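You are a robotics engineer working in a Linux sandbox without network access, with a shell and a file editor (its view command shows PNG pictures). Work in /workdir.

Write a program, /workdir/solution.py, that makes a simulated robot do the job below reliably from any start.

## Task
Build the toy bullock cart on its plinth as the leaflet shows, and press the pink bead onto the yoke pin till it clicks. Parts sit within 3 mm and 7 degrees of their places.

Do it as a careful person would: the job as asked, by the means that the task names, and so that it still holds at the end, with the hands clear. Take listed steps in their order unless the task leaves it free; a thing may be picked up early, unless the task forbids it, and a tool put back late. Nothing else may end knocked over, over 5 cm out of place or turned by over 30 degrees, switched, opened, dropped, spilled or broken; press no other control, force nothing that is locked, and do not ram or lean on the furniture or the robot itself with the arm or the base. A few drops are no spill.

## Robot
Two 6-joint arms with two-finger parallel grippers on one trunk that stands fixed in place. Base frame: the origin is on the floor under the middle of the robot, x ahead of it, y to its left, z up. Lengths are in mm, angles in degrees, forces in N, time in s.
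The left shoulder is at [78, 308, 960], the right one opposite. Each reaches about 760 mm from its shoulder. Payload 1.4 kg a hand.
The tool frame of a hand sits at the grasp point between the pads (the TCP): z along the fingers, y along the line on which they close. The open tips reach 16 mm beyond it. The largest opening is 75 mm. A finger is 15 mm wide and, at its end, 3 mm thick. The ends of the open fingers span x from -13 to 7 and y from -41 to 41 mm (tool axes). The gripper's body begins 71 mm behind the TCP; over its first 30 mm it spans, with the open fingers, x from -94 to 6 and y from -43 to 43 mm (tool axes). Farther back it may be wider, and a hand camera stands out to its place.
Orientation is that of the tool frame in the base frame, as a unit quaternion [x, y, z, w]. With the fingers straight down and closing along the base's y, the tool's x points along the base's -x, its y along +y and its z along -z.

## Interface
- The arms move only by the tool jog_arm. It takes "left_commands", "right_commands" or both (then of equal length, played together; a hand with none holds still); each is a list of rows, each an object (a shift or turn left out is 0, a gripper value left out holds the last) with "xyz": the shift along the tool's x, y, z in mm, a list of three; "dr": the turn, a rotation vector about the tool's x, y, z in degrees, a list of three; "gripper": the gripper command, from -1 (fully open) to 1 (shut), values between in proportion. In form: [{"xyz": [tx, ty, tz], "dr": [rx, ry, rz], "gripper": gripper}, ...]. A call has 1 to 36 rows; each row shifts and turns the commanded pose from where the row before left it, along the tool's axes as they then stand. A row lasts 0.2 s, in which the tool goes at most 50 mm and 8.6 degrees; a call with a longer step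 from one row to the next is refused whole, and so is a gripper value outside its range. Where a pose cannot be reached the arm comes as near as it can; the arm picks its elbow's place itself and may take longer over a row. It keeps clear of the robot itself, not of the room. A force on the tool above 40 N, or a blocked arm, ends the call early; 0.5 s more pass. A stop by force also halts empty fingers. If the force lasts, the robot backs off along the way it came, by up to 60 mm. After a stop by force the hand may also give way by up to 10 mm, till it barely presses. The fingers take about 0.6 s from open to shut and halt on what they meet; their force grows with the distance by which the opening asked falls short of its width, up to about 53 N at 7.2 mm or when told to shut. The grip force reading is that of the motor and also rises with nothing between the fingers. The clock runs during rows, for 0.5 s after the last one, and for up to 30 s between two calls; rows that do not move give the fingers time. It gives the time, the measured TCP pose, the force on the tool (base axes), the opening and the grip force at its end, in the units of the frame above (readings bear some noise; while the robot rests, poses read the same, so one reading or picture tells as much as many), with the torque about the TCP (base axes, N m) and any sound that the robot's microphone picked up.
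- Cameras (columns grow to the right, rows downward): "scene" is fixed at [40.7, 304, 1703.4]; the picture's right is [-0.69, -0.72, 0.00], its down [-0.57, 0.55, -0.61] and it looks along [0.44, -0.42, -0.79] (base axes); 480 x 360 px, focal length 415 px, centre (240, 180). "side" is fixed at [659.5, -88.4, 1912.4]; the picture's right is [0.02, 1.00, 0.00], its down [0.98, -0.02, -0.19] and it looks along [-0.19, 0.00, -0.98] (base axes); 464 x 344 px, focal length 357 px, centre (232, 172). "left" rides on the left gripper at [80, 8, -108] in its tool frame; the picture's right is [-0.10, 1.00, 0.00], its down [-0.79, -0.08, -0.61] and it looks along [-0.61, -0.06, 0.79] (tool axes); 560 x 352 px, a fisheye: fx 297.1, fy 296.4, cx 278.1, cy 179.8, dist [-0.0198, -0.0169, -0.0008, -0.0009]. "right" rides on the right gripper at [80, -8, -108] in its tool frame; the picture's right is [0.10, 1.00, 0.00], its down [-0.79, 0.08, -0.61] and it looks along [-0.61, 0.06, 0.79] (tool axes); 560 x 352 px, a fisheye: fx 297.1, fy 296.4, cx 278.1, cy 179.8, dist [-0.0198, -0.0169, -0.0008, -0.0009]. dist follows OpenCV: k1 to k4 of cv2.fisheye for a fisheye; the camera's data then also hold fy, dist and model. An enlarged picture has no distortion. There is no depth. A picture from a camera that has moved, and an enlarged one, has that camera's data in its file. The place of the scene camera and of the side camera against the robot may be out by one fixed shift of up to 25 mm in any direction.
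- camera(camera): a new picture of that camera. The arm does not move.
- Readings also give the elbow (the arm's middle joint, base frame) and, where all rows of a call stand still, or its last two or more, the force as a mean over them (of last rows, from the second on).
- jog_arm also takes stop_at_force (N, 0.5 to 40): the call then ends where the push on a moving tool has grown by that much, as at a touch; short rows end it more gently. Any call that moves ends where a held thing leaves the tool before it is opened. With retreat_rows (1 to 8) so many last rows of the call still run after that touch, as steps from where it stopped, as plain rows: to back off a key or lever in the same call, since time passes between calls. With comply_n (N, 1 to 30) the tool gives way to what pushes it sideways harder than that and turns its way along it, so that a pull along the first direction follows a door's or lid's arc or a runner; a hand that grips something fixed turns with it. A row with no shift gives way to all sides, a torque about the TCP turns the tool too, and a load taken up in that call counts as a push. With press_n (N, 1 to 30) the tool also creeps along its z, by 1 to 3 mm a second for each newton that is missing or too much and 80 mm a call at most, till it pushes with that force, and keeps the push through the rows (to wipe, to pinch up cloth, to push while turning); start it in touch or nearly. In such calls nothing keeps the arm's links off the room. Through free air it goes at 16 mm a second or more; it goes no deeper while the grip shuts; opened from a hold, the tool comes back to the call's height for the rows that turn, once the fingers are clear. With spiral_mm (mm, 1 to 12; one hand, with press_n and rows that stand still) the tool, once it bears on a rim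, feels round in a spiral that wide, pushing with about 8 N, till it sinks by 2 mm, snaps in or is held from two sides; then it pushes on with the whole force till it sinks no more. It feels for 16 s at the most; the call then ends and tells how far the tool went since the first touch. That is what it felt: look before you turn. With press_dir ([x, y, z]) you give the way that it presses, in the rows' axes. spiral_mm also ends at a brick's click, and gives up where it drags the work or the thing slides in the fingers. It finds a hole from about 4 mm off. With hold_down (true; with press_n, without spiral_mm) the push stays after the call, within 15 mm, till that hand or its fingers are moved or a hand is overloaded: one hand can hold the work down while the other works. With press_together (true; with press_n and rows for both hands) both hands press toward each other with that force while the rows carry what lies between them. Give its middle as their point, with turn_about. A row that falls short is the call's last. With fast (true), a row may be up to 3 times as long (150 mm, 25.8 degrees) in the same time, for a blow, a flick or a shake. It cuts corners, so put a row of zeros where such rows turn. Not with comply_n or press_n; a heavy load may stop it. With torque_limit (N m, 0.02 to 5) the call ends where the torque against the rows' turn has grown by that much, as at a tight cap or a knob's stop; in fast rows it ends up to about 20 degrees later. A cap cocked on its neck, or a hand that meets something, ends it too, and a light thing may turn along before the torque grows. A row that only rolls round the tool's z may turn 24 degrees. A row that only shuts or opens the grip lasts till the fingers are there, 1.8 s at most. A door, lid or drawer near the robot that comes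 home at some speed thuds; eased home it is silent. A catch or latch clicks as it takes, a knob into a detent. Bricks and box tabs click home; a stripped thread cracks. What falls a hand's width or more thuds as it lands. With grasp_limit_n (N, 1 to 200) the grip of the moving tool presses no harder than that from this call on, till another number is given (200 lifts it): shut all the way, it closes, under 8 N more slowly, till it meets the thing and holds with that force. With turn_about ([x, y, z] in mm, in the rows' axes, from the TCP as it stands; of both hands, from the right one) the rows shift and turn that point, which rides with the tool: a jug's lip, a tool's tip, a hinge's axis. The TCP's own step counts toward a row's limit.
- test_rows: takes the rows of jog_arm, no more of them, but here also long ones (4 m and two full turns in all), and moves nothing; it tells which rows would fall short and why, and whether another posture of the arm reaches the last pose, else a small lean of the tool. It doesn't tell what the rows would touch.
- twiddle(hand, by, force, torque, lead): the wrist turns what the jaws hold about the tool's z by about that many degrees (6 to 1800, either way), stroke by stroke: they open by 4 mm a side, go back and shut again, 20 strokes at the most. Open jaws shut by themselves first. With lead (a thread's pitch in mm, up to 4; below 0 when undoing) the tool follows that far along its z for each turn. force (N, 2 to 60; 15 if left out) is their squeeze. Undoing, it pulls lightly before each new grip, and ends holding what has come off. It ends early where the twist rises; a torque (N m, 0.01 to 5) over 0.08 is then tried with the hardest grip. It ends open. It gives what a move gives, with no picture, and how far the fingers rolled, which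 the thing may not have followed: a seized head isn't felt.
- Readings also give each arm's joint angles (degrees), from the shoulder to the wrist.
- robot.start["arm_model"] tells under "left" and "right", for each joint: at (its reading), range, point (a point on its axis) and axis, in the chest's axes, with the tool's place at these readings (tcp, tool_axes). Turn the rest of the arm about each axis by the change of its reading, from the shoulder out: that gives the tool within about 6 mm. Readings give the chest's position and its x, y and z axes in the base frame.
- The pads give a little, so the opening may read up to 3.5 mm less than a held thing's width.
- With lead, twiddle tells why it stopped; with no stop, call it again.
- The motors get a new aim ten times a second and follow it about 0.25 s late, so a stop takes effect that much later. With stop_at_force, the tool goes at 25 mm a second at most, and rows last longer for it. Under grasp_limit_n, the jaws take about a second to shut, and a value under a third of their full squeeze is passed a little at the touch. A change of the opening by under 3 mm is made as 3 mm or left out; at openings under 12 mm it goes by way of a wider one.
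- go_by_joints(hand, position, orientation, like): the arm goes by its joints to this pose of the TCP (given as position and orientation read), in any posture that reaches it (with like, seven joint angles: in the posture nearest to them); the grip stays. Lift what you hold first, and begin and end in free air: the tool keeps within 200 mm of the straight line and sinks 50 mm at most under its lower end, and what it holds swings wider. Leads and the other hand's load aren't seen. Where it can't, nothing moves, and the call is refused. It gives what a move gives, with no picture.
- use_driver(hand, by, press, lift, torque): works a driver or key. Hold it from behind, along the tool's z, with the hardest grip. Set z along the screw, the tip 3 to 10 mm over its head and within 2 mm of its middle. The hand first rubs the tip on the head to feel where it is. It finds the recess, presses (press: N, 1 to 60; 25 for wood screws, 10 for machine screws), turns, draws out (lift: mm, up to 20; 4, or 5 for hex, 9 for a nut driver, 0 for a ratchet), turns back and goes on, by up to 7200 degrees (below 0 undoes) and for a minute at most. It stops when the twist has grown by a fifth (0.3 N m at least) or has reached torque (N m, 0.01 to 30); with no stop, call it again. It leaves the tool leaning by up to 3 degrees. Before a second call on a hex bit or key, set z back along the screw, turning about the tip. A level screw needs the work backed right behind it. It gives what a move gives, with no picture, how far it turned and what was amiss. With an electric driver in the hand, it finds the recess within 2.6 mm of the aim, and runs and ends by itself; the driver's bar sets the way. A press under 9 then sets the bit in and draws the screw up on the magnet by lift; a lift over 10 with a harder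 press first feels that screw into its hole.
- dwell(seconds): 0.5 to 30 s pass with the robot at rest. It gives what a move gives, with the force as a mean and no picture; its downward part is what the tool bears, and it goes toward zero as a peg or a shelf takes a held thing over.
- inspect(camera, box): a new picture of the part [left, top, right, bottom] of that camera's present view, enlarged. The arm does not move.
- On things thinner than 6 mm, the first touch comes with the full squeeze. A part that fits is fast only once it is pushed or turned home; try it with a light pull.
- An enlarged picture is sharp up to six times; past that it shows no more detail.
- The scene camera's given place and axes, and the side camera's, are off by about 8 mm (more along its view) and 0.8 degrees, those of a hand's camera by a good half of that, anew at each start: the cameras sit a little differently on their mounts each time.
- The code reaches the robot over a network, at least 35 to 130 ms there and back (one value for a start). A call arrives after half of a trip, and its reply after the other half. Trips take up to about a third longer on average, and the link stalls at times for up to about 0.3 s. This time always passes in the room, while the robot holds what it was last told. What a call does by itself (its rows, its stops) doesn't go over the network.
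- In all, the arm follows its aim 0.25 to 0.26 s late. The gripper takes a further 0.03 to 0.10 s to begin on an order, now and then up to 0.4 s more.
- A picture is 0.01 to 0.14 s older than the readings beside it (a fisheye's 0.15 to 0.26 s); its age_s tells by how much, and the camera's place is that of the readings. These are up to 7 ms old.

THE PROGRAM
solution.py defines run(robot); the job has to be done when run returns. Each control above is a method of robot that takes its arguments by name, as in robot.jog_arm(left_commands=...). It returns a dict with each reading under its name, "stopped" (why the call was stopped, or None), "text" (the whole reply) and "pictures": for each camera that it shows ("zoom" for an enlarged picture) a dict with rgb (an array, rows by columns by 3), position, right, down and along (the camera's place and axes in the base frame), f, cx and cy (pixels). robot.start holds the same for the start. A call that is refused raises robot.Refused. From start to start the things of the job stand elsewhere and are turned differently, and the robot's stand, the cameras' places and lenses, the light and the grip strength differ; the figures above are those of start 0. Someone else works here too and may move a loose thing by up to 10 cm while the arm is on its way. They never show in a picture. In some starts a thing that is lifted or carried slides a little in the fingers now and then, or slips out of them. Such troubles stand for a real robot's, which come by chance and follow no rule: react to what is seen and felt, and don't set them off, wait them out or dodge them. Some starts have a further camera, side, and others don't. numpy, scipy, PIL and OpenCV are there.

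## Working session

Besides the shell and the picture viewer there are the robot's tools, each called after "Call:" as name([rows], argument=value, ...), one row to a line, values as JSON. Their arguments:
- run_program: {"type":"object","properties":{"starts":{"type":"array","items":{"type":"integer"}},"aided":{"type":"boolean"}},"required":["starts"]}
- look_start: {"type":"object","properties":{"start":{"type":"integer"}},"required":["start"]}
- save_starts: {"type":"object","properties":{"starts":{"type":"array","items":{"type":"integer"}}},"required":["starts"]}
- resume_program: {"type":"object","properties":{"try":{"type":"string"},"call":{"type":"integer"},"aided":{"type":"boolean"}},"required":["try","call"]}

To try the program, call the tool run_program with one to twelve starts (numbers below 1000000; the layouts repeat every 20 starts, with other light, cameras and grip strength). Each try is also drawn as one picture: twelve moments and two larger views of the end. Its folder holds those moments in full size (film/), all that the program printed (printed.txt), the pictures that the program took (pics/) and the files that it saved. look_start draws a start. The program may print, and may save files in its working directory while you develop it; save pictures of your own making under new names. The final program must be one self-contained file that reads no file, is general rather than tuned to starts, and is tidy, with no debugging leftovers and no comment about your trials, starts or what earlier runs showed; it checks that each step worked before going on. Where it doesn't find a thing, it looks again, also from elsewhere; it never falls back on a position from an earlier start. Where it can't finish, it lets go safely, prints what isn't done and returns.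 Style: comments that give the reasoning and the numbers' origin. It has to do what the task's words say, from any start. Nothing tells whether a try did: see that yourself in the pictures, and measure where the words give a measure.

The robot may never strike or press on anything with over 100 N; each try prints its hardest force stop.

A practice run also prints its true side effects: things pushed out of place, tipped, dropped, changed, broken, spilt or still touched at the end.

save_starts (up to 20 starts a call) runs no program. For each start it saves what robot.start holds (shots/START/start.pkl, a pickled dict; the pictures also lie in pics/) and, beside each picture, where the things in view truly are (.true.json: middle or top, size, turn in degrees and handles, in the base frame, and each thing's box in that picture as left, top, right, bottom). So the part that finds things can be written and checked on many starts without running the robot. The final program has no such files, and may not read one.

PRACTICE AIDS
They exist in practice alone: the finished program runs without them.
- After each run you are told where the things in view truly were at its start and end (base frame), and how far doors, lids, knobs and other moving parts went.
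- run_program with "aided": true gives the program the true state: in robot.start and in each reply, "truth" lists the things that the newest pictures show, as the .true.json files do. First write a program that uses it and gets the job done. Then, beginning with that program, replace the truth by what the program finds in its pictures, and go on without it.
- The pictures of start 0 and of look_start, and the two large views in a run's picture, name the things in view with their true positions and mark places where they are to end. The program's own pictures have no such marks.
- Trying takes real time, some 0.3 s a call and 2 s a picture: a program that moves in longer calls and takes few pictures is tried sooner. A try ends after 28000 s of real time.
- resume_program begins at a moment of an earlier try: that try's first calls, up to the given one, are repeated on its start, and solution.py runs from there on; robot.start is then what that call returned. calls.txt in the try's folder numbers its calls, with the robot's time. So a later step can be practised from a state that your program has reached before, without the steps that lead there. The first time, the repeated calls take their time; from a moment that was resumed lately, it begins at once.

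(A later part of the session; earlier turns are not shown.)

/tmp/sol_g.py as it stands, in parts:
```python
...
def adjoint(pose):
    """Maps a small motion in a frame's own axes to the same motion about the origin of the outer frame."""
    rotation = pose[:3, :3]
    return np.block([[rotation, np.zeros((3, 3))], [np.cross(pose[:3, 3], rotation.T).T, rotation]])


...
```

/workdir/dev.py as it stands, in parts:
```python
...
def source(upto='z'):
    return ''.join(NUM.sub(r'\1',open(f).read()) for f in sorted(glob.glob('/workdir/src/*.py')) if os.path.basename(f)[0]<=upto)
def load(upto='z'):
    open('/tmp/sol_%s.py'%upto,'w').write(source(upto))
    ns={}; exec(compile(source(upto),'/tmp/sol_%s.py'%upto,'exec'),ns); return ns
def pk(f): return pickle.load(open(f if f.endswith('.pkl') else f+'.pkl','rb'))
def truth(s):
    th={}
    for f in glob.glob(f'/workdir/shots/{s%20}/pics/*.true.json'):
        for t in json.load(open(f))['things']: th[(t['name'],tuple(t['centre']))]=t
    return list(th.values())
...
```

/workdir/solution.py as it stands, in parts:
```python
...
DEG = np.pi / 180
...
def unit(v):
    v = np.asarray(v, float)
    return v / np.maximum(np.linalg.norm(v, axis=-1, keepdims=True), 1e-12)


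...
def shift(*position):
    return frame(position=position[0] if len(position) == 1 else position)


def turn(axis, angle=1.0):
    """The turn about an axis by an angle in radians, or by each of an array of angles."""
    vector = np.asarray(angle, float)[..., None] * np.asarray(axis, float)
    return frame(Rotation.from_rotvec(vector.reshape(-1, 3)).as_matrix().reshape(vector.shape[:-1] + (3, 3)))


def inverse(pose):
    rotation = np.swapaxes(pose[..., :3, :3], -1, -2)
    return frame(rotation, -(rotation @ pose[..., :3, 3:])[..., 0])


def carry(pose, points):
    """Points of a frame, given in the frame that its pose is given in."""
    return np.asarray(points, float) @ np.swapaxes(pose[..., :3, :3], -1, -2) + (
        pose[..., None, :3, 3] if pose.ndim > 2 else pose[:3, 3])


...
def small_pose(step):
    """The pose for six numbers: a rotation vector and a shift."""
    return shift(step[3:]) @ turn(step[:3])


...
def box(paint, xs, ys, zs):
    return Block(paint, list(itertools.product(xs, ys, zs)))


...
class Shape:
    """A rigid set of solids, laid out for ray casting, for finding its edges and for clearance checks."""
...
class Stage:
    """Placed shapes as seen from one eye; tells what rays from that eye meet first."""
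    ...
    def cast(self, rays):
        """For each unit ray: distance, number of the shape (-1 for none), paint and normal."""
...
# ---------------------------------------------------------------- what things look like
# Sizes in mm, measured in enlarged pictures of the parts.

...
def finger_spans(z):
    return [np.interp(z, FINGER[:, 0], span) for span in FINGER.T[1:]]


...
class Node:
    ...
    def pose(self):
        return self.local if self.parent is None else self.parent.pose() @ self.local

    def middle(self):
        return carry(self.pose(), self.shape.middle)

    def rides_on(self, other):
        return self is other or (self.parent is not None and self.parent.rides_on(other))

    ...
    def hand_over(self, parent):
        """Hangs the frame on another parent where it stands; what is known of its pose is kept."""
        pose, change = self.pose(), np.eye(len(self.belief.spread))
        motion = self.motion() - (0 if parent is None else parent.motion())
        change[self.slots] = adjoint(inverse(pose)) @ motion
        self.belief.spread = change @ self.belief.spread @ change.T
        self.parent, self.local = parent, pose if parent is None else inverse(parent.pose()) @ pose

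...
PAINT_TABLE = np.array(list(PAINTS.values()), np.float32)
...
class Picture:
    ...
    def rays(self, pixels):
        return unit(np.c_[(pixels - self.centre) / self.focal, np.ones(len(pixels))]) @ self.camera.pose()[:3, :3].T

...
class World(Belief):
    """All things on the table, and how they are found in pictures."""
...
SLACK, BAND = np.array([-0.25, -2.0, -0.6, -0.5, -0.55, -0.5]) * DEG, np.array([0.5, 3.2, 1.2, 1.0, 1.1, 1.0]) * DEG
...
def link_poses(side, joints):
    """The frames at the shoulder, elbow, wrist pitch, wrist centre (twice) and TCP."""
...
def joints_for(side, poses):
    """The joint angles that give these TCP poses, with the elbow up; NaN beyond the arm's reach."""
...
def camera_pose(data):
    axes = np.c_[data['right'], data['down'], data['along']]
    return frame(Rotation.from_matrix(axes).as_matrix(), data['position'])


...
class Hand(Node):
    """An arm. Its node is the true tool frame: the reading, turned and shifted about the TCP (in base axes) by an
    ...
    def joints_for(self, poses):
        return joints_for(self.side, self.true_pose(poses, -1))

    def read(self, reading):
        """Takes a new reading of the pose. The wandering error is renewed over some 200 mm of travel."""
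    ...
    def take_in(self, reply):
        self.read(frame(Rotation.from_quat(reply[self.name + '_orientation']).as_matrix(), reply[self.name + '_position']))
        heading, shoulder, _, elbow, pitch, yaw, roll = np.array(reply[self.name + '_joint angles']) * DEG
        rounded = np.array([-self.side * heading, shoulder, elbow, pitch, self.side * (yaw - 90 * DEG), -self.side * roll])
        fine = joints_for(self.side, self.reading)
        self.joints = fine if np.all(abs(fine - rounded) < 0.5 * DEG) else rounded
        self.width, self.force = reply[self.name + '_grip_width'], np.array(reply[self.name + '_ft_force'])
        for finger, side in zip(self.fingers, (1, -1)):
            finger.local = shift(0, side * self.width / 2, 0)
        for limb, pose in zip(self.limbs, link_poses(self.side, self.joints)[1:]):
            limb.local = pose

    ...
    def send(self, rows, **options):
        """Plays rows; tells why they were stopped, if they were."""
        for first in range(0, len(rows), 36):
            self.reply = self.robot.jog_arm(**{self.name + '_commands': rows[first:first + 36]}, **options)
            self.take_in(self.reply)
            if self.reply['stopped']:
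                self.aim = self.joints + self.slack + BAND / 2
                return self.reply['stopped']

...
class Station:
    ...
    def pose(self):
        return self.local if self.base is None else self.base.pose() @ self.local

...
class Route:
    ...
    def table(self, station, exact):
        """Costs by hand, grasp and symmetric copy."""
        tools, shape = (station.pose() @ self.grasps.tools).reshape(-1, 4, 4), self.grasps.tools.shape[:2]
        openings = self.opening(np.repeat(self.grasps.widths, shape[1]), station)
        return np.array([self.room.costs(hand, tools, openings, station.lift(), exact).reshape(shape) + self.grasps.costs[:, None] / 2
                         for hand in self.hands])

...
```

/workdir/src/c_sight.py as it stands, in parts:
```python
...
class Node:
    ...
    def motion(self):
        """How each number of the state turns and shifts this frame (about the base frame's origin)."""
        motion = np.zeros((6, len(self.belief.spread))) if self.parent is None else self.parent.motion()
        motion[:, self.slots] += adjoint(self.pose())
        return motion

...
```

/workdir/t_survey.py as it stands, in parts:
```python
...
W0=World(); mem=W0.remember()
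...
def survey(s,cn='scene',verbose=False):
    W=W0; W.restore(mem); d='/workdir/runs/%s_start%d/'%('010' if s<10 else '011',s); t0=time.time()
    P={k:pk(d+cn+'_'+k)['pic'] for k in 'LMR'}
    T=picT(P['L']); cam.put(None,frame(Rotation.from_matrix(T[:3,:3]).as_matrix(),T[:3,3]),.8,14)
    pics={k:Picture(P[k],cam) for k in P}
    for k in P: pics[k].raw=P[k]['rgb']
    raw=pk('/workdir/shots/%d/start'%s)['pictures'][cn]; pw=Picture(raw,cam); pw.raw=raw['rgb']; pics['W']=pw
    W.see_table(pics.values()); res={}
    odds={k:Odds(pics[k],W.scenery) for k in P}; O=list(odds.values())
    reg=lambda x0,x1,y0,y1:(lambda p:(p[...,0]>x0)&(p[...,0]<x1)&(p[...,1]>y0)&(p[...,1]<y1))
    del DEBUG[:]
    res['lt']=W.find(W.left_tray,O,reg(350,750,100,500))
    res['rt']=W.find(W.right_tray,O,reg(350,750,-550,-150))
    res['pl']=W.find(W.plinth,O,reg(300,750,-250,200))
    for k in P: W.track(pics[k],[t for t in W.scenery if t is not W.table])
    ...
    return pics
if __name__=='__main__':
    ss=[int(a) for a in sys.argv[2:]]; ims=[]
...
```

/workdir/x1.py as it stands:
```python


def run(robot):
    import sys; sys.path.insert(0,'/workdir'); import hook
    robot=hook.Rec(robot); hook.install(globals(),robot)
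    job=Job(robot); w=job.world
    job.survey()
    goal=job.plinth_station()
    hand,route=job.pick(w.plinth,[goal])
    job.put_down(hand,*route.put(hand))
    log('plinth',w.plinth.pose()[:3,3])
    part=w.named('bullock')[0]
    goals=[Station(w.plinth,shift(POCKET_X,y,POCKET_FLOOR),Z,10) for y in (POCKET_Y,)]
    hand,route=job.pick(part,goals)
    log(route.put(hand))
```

Call:
run_program(starts=[0])

```text
start 0: the program crashed; ended at 0 s after 0 calls; force stops 0; side effects: none; picture: runs/016_start0/film.png
truly, at the start (base frame, mm): cart plinth middle [581.0, -77.0, 777.0], turned -90.0 degrees; brass linchpin middle [542.0, 373.0, 755.0], turned 55.0 degrees; cart side rail middle [550.0, -324.0, 768.0], turned -85.0 degrees; cart wheel middle [495.0, 156.0, 785.0], turned -90.0 degrees; cart wheel middle [495.0, 281.0, 785.0], turned -90.0 degrees; brass linchpin middle [416.0, 55.0, 755.0], turned 15.0 degrees; cart side rail middle [595.0, -320.0, 768.0], turned -85.0 degrees; red cart stake middle [446.0, -341.0, 777.0], turned 95.0 degrees; wooden bullock middle [675.0, -431.0, 798.0], turned 155.0 degrees; yellow cart stake middle [442.0, -291.0, 777.0], turned 95.0 degrees; red cart stake middle [450.0, -391.0, 777.0], turned 95.0 degrees; red cart stake middle [492.0, -287.0, 777.0], turned 95.0 degrees; cart bed middle [610.0, 218.0, 782.0], turned -90.0 degrees; yellow cart stake middle [500.0, -386.0, 777.0], turned 95.0 degrees; red cart stake middle [496.0, -337.0, 777.0], turned 95.0 degrees; toy milk churn middle [359.0, -366.0, 753.0], turned -55.0 degrees
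truly, at the end (base frame, mm): cart plinth middle [581.0, -77.0, 777.0], turned -90.0 degrees; brass linchpin middle [542.0, 373.0, 755.0], turned 55.0 degrees; cart side rail middle [550.0, -324.0, 768.0], turned -85.0 degrees; cart wheel middle [495.0, 156.0, 785.0], turned -90.0 degrees; cart wheel middle [495.0, 281.0, 785.0], turned -90.0 degrees; brass linchpin middle [416.0, 55.0, 755.0], turned 15.0 degrees; cart side rail middle [595.0, -320.0, 768.0], turned -85.0 degrees; red cart stake middle [446.0, -341.0, 777.0], turned 95.0 degrees; wooden bullock middle [675.0, -431.0, 798.0], turned 155.0 degrees; yellow cart stake middle [442.0, -291.0, 777.0], turned 95.0 degrees; red cart stake middle [450.0, -391.0, 777.0], turned 95.0 degrees; red cart stake middle [492.0, -287.0, 777.0], turned 95.0 degrees; cart bed middle [610.0, 218.0, 782.0], turned -90.0 degrees; yellow cart stake middle [500.0, -386.0, 777.0], turned 95.0 degrees; red cart stake middle [496.0, -337.0, 777.0], turned 95.0 degrees; toy milk churn middle [359.0, -366.0, 753.0], turned -55.0 degrees
Traceback (most recent call last):
  File "solution.py", line 1851, in run
    job.survey()
    ~~~~~~~~~~^^
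  File "solution.py", line 1840, in survey
    self.search([world.left_tray, world.right_tray, world.plinth] + world.parts[len(world.racked):])
    ~~~~~~~~~~~^^^^^^^^^^^^^^^^^^^^^^^^^^^^^^^^^^^^^^^^^^^^^^^^^^^^^^^^^^^^^^^^^^^^^^^^^^^^^^^^^^^^^
  File "solution.py", line 1701, in search
    self.park(hand)
    ~~~~~~~~~^^^^^^
  File "solution.py", line 1623, in park
    hand.follow(self.way_to(hand, goal, hand.width)[0])
                ~~~~~~~~~~~^^^^^^^^^^^^^^^^^^^^^^^^
  File "solution.py", line 1594, in way_to
    room, best = Room(self.world, hand.held), (-np.inf,)
                 ~~~~^^^^^^^^^^^^^^^^^^^^^^^
  File "solution.py", line 1397, in __init__
    self.tree = cKDTree(np.vstack([carry(thing.pose(), thing.shape.points) for thing in world.scenery
                        ~~~~~~~~~^^^^^^^^^^^^^^^^^^^^^^^^^^^^^^^^^^^^^^^^^^^^^^^^^^^^^^^^^^^^^^^^^^^^
ValueError: need at least one array to concatenate
```

```bash
cd /workdir && wc -l src/* solution.py; export OMP_NUM_THREADS=1 OPENBLAS_NUM_THREADS=1
cat > /tmp/lay.py <<'E'
import sys; sys.path.insert(0,'/workdir')
from t_survey import *
L={}
for s in map(int,sys.argv[2:]):
    out={}
    for cn in ('side','scene') if s not in(7,17) else ('scene',):
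        try: survey(s,cn)
        except Exception as e: print(e); continue
        W=W0; T=truth(s); b=[t for t in T if t['name'].endswith('plinth')][0]; off=np.r_[np.array(b['centre'][:2])-W.plinth.pose()[:2,3],0]
        for k,t in enumerate([W.table,W.leaflet,W.left_tray,W.right_tray,W.plinth]+W.parts):
            if t in W.scenery and k not in out and not(t.name=='bullock' and any(np.linalg.norm(o[1][:2,3]-t.pose()[:2,3]-off[:2])<70 for o in out.values() if o[0]=='bullock')): out[k]=(t.name,shift(off)@t.pose(),t.parent is not None)
        if 'tb' not in out: out['tb']=('tb',W.table.shape.points.min(0))
        out[4]=('plinth',shift(*b['centre'][:2],740)@turn(Z,b['yaw']*DEG),False)
    for k,t in zip((22,23),[t for t in T if t['name'].endswith('linchpin')]):
        P=shift(*t['centre'])@turn(Z,t['yaw']*DEG)@turn(Y,t['tilt']*DEG)@shift(0,0,-3.6); out[k]=('linchpin',P,abs(t['centre'][2]-760.5)<1)
    L[s]=out; print(s,[k for k in range(24) if k not in out])
pickle.dump(L,open(sys.argv[1],'wb'))
E
(python3 /tmp/lay.py /tmp/la.pkl 0 1 2 3 4 5 6 7 8 9 >/tmp/a.txt 2>&1 &) ; python3 /tmp/lay.py /tmp/lb.pkl 10 11 12 13 14 15 16 17 18 19 > /tmp/b.txt 2>&1; sleep 15; cat /tmp/a.txt /tmp/b.txt | sed -E 's/\| linchpin off [0-3]?[0-9] [^|t]*tilt [0-9\/]* yaw -?[0-9]* //g; s/table.*//' | grep -v "missing:  $" | grep -v "\[\]"
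```

```text
   297 src/a_geometry.py
   203 src/b_parts.py
   320 src/c_sight.py
   108 src/d_search.py
   198 src/e_world.py
   202 src/f_arm.py
   219 src/g_plan.py
   199 src/h_move.py
    98 src/i_job.py
  1859 solution.py
  3703 total
0 4.1 9.3  missing:  | bullock off 30 tilt 1/0 yaw 0 
0 4.2 9.4  missing:  | linchpin off 341 tilt 175/2 yaw -51 
1 4.0 8.9  missing:  | linchpin off 116 tilt 179/5 yaw 36 
1 4.7 9.5  missing:  | linchpin off 146 tilt 70/2 yaw 134 
2 4.0 8.9  missing: linchpin | linchpin off 694 tilt 68/2 yaw 108 | linchpin off 640 tilt 68/2 yaw 52 
2 4.3 9.0  missing:  | linchpin off 87 tilt 175/2 yaw 19 | bullock off 34 tilt 1/0 yaw -1 
3 4.6 8.6  missing: churn 
4 4.4 9.4  missing:  | plinth off 33 tilt 0/0 yaw -0 | bullock off 32 tilt 88/90 yaw -2 | bed off 33 tilt 1/0 yaw -1 
5 4.1 8.9  missing:  | linchpin off 103 tilt 2/2 yaw -88 
6 3.9 8.8  missing:  | linchpin off 201 tilt 70/2 yaw -81 
7 4.9 9.0  missing: bullock | linchpin off 586 tilt 96/0 yaw -113 | linchpin off 641 tilt 96/2 yaw 126 
7 [18]
8 4.2 8.8  missing: bullock driver | linchpin off 357 tilt 89/2 yaw -129 | linchpin off 478 tilt 89/90 yaw -169 
9 4.1 9.0  missing: bullock bullock driver | linchpin off 172 tilt 69/2 yaw -97 | linchpin off 371 tilt 90/2 yaw 92 
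10 4.7 9.5  missing: driver 
11 4.2 8.8  missing:  | linchpin off 307 tilt 93/3 yaw -74 
12 4.4 8.3  missing:  | linchpin off 40 tilt 1/2 yaw -113 
12 4.6 9.2  missing:  | churn off 17 tilt 61/116 yaw -90 
13 4.4 8.9  missing:  | linchpin off 45 tilt 176/2 yaw 134 
14 4.3 9.3  missing:  | linchpin off 145 tilt 90/2 yaw 37 
14 4.9 9.2  missing: bullock | linchpin off 135 tilt 93/2 yaw -145 
15 4.3 9.2  missing:  | linchpin off 336 tilt 91/2 yaw 107 
15 4.6 9.2  missing:  | linchpin off 351 tilt 67/2 yaw -75 
16 4.4 8.5  missing: bullock bead | linchpin off 614 tilt 86/0 yaw 100 | linchpin off 400 tilt 86/2 yaw 74 | bullock off 175 tilt 88/52 yaw -112 
16 4.7 7.4  missing:  | bed off 32 tilt 2/0 yaw -1 | churn off 35 tilt 55/98 yaw 149 
18 4.0 9.1  missing: driver | plinth off 14 tilt 0/0 yaw -180 | linchpin off 212 tilt 68/2 yaw 123 
19 4.2 9.0  missing:  | plinth off 20 tilt 0/0 yaw -180 | linchpin off 549 tilt 88/2 yaw 54 | linchpin off 628 tilt 88/2 yaw -143 
```

```bash
cd /workdir && python3 - <<'E'
import pickle
L=pickle.load(open('/tmp/la.pkl','rb')); L.update(pickle.load(open('/tmp/lb.pkl','rb'))); pickle.dump(L,open('layouts.pkl','wb'))
s=open('src/g_plan.py').read()
s=s.replace("""        self.tree = cKDTree(np.vstack([carry(thing.pose(), thing.shape.points) for thing in world.scenery
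                                       if isinstance(thing, Thing) and not (without and thing.rides_on(without))]))""","""        things = [thing for thing in world.scenery if isinstance(thing, Thing) and not thing.rides_on(without)]
        self.tree = cKDTree(np.vstack([np.zeros((1, 3))] + [carry(thing.pose(), thing.shape.points) for thing in things]))""")
open('src/g_plan.py','w').write(s)
E
cat > fake.py <<'E'
"""offline stand-in: exact kinematics + constant error, ray-cast pictures, parts stick to the fingers"""
import sys,time; sys.path.insert(0,'/workdir')
import dev,numpy as np,cv2,pickle
NS=dev.load(); globals().update(NS)
class Fake:
    class Refused(Exception): pass
    def __init__(s,start,render=True):
        s.start=dev.pk('/workdir/shots/%d/start'%start); s.W=W=World(); L=dev.pk('/workdir/layouts')[start]; s.t=0; s.render=render; s.n=0
        lo=L['tb'][1]; W.table.shape=Shape([box('table',(lo[0],lo[0]+900),(lo[1],lo[1]+1185),(-1,0))],50,100)
        for k,t in enumerate([W.table,W.leaflet,W.left_tray,W.right_tray,W.plinth]+W.parts):
            t.local=L[k][1] if k in L else shift(680,-520,740); W.scenery.append(t)
        s.h={n:Hand(W,s,n) for n in('left','right')}; rng=np.random.default_rng(start)
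        for h in s.h.values():
            h.errors=np.r_[h.LASTING*rng.normal(size=6)*.7*render,np.zeros(6)]; h.read(h.reading); h.cmd=link_poses(h.side,h.joints)[-1]; h.q=h.joints.copy(); h.w=75
        s.fixed={n:camera_pose(p) for n,p in s.start['pictures'].items()}
    def reply(s):
        r=dict(stopped=None,text='',t=s.t)
        for n,h in s.h.items():
            T=link_poses(h.side,h.q)[-1]; q=h.q/DEG
            r.update({n+'_position':T[:3,3],n+'_orientation':Rotation.from_matrix(T[:3,:3]).as_quat(),n+'_grip_width':h.w,n+'_ft_force':np.zeros(3),n+'_joint angles':[-h.side*q[0],q[1],0,q[2],q[3],90+h.side*q[4],-h.side*q[5]]})
        for n,h in s.h.items(): h.take_in(r)
        return r
    def jog_arm(s,**k):
        for n,h in s.h.items():
            for row in k.get(n+'_commands',[]):
                assert np.linalg.norm(row.get('xyz',0))<=50 and np.linalg.norm(row.get('dr',0))<=8.6
                h.cmd=h.cmd@small_pose(np.r_[np.array(row.get('dr',[0,0,0]))*DEG,row.get('xyz',[0,0,0])]); q=joints_for(h.side,h.cmd); s.t+=.2
                if np.all(np.isfinite(q)): h.q=np.clip(h.q,q-SLACK-BAND,q-SLACK)
                if 'gripper' in row:
                    s.reply(); w=75*(1-row['gripper'])/2
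                    if w>h.w and h.held: h.held.hand_over(None); h.held=None
                    if w<h.w and not h.held:
                        for t in s.W.parts+[s.W.plinth]:
                            x,y,z=carry(inverse(h.pose())@t.pose(),t.shape.points).T; b,f,i,_=finger_spans(z); m=(z<16)&(z>-60)&(x>b)&(x<f)&(abs(y)<h.w/2+1)
                            if m.sum()>5 and (y-i)[m].max()-(y+i)[m].min()>w:
                                hi,lo=(y-i)[m].max(),(y+i)[m].min(); w=hi-lo; t.hand_over(h); t.local=shift(0,-(hi+lo)/2,0)@t.local; h.held=t; break
                    h.w=w; s.t+=.5
        s.t+=.6; return s.reply()
    def inspect(s,camera,box):
        p=s.start['pictures'][camera]; b=np.array(box,float).reshape(2,2)-[p['cx'],p['cy']]; s.t+=.1
        if camera in s.h:
            h=s.h[camera]; given=h.reading@h.camera.mount; true=h.pose()@h.camera.mount; size=np.array([560,560])
            c=np.array([(x,y) for x in b[:,0] for y in b[:,1]]); r=np.linalg.norm(c,axis=1,keepdims=True); c=c/r*np.tan(np.minimum(r/p['f'],1.1))
        else: given=s.fixed[camera]; true=shift(8,-10,5)@given; size=np.array(p['rgb'].shape[1::-1]); c=b/p['f']
        f=(size/np.ptp(c,axis=0)).min(); cc=size/2-f*(c.min(0)+c.max(0))/2; im=np.zeros((size[1],size[0],3),np.uint8)
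        if s.render:
            px=np.argwhere(np.ones(size[::-1]//2))[:,::-1]*2+1.; rays=unit(np.c_[(px-cc)/f,np.ones(len(px))])@true[:3,:3].T; D=np.full(len(px),1e5); C=np.full((len(px),3),120.)
            for t in s.W.scenery:
                v=t.middle()-true[:3,3]; d=np.linalg.norm(v); m=np.flatnonzero(rays@v>(np.sqrt(d*d-t.shape.reach**2) if d>t.shape.reach else -1e9))
                if len(m):
                    dist,_,pa,no=Stage([(t.shape,t.pose())],true[:3,3]).cast(rays[m]); k=dist<D[m]; D[m[k]]=dist[k]; C[m[k]]=PAINT_TABLE[pa[k],:3]*(.75+.35*abs(no[k]@unit([.3,.2,1])))[:,None]
            im=cv2.resize(cv2.GaussianBlur(np.clip(C,0,255).reshape(*size[::-1]//2,3),(0,0),.5),tuple(size),interpolation=cv2.INTER_CUBIC).clip(0,255).astype(np.uint8)
        return dict(pictures=dict(zoom=dict(rgb=im,f=f,cx=cc[0],cy=cc[1],position=given[:3,3],right=given[:3,0],down=given[:3,1],along=given[:3,2])))
if __name__=='__main__':
    import os,shutil; d='/workdir/runs/fake%s'%sys.argv[2]; shutil.rmtree(d,ignore_errors=True); os.makedirs(d); os.chdir(d)
    src=dev.source()+open('/workdir/'+sys.argv[1]).read(); open('solution.py','w').write(src); ns={}; exec(compile(src,'solution.py','exec'),ns); ns['run'](Fake(int(sys.argv[2])))
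E
export OMP_NUM_THREADS=1 OPENBLAS_NUM_THREADS=1; python3 fake.py x1.py 0 2>&1 | cut -c1-260 | tail -50
```

```text
[3 6/0]     look scene 
[4 6/0]     look scene 
[5 6/1]     look scene 
[6 6/2]     find left tray True (array([536., 226., 758.]), array([-0.,  0.,  1.])) ['144569 0.88 99766', '144526 0.88 99557']
[6 6/3]     find right tray True (array([ 542., -377.,  752.]), array([-0.,  0.,  1.])) ['149140 0.79 68462', '149710 0.79 68310']
[6 6/4]     find plinth True (array([570., -66., 777.]), array([0., 0., 1.])) ['93411 0.80 47707', '92836 0.80 47685']
[6 6/4]     find leaflet True (array([ 852., -146.,  875.]), array([ 0., -0.,  1.])) ['318263 0.89 246340', '317237 0.89 246234']
[6 6/7]     find bullock True (array([ 668., -423.,  798.]), array([ 0.01, -0.01,  1.  ])) ['6915 0.80 3391', '5444 0.74 1962']
[6 6/9]     find bullock True (array([ 504., -577.,  781.]), array([ 0.17, -0.78,  0.6 ])) ['5619 0.76 2047', '4381 0.75 1674']
[6 6/10]     find driver True (array([ 438., -569.,  752.]), array([ 0.17, -0.98,  0.01])) ['3275 0.80 1675', '3299 0.79 1614']
[6 6/11]     find churn True (array([ 350., -355.,  753.]), array([-0.98, -0.14, -0.11])) ['1737 0.86 1035', '1527 0.85 891']
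[6 6/11]     find bead True (array([485.,  73., 748.]), array([-0.91,  0.42, -0.02])) ['763 0.78 368', '753 0.78 367']
[6 6/12]     find linchpin True (array([535., 385., 755.]), array([-0.01,  0.02,  1.  ])) ['463 0.81 251', '479 0.79 235']
[6 6/13]     find linchpin True (array([415.,  62., 746.]), array([-0.7 ,  0.34,  0.63])) ['420 0.78 208', '441 0.78 197']
[6 6/15] plinth to [ 406. -100.  740.] 5 gap 14.405018383244482
Traceback (most recent call last):
  File "/workdir/fake.py", line 56, in <module>
    src=dev.source()+open('/workdir/'+sys.argv[1]).read(); open('solution.py','w').write(src); ns={}; exec(compile(src,'solution.py','exec'),ns); ns['run'](Fake(int(sys.argv[2])))
                                                                                                                                                  ~~~~~~~~~^^^^^^^^^^^^^^^^^^^^^^^^
  File "solution.py", line 1853, in run
    hand,route=job.pick(w.plinth,[goal])
               ~~~~~~~~^^^^^^^^^^^^^^^^^
  File "solution.py", line 1759, in pick
    self.locate(part)
    ~~~~~~~~~~~^^^^^^
  File "solution.py", line 1741, in locate
    if hand is not None and (self.refind(thing, self.look(hand.camera, around(place, reach + 35)), 45)
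                                                ~~~~~~~~~^^^^^^^^^^^^^^^^^^^^^^^^^^^^^^^^^^^^^^^^
  File "/workdir/hook.py", line 28, in look2
    p=look(self,camera,points)
  File "solution.py", line 1662, in look
    picture.support = self.world.track(picture, [thing for thing in self.world.scenery if isinstance(thing, Thing)] + fingers)
                      ~~~~~~~~~~~~~~~~^^^^^^^^^^^^^^^^^^^^^^^^^^^^^^^^^^^^^^^^^^^^^^^^^^^^^^^^^^^^^^^^^^^^^^^^^^^^^^^^^^^^^^^^
  File "solution.py", line 739, in track
    moved = self.rough_fit(picture, things)
  File "solution.py", line 783, in rough_fit
    motions = {e: e.thing.motion_against(picture.camera, e.middle) for e in edges}
                  ~~~~~~~~~~~~~~~~~~~~~~^^^^^^^^^^^^^^^^^^^^^^^^^^
  File "solution.py", line 556, in motion_against
    return adjoint(shift(-point)) @ (self.motion() - (0 if other is None else other.motion()))
                                     ~~~~~~~~~~~^^
  File "solution.py", line 527, in motion
    motion[:, self.slots] += adjoint(self.pose())
ValueError: operands could not be broadcast together with shapes (6,0) (6,6) (6,0) 
```

```bash
cd /workdir && python3 - <<'E'
s=open('src/c_sight.py').read()
s=s.replace("        motion[:, self.slots] += adjoint(self.pose())\n","        if self.slots.stop > self.slots.start:\n            motion[:, self.slots] += adjoint(self.pose())\n")
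open('src/c_sight.py','w').write(s)
E
export OMP_NUM_THREADS=1 OPENBLAS_NUM_THREADS=1; python3 fake.py x1.py 0 2>&1 | cut -c1-220 | tail -n +15 | grep -v '\^\^'
```

```text
[6 6/15] plinth to [ 406. -100.  740.] 5 gap 14.405018383244482
[8 11/16]     look right tray 0.91 bed 0.88 wheel 0.79 tray 0.89 stake 0.83 yoke 0.82 plint 0.83 leafl 0.90 bead 0.84 linch 0.19 finge 0.92 finge 0.90
[8 11/17]     find plinth True (array([577., -73., 777.]), array([0., 0., 1.])) ['82794 0.81 46247', '64918 0.69 26995']
[8 11/18] pick plinth right cost 0.8 direct w 15.8 tool z [ 0.43  0.25 -0.87] q [26. 60. 57. 32. -1. -7.]
[10 15/19]     look right tray 0.89 bed 0.86 leafl 0.90 bead 0.65 plint 0.79 finge 0.89 finge 0.90
[12 17/20]     look right tray 0.89 bed 0.85 tray 0.90 leafl 0.88 bead 0.61 plint 0.80 finge 0.90 finge 0.90
[12 17/20]   grasp error [ 0. -0. -0.] [ 0.   0.1 -0. ]
[13 18/20]   width 14.8046602241589
[15 20/21]     look right tray 0.88 bed 0.85 tray 0.92 leafl 0.89 bead 0.68 plint 0.80 finge 0.88 finge 0.88
[15 20/21]   in hand [ 0.1 -0.1  0.2] [ 0.1  0.1 -0.1]
[17 22/22]     look right tray 0.90 bed 0.73 wheel 0.76 wheel 0.68 tray 0.86 rail 0.87 rail 0.79 yoke 0.84 leafl 0.91 plint 0.80 finge 0.89 finge 0.87
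[21 27/23]     look right tray 0.89 bed 0.69 wheel 0.73 wheel 0.73 tray 0.87 stake 0.91 rail 0.88 rail 0.82 yoke 0.80 leafl 0.91 bead 0.83 linch 0.66 plint 0.89 finge 0.89 finge 0.89
[21 27/23] plinth [401.47307756 -97.21732331 737.16701228]
[23 30/24]     look right tray 0.91 rail 0.91 rail 0.90 yoke 0.88 leafl 0.91 bullo 0.85 finge 0.88
[23 30/24]     find bullock True (array([ 665., -424.,  799.]), array([0.01, 0.  , 1.  ])) ['6984 0.83 4134']
[23 30/27] pick bullock right cost 2.1 direct w 27.3 tool z [ 0.6  -0.28 -0.75] q [ -9.  65.  53.  18. -11.   8.]
[25 35/28]     look right tray 0.92 leafl 0.91 bullo 0.87 finge 0.91 finge 0.91
[27 37/28]     look right tray 0.92 bullo 0.90 finge 0.91 finge 0.91
[27 37/28]   grasp error [ 0.1 -0.3 -0.1] [-0.  0. -0.]
[28 38/28]   width 28.251656186805043
[30 40/29]     look right tray 0.92 bullo 0.91 finge 0.90 finge 0.89
[30 40/29]   in hand [ 0.1  0.  -0.1] [-0.1  0.1 -0.1]
[30 40/29] (<Station object at 0x7f4b23a8a990>, array([[1., 0., 0., 0.],
       [0., 1., 0., 0.],
       [0., 0., 1., 0.],
       [0., 0., 0., 1.]]))
```

```bash
cd /workdir; ls; wc -l src/*
```

```text
__pycache__
an1.py
build.py
cal.pkl
dev.py
fake.py
fit.py
hook.py
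kin0.py
layouts.pkl
pics
rect.py
runs
sess.py
shots
solution.py
src
start0
t_plan.py
t_survey.py
tile.py
v
x1.py
   297 src/a_geometry.py
   203 src/b_parts.py
   321 src/c_sight.py
   108 src/d_search.py
   198 src/e_world.py
   202 src/f_arm.py
   219 src/g_plan.py
   199 src/h_move.py
    98 src/i_job.py
  1845 total
```

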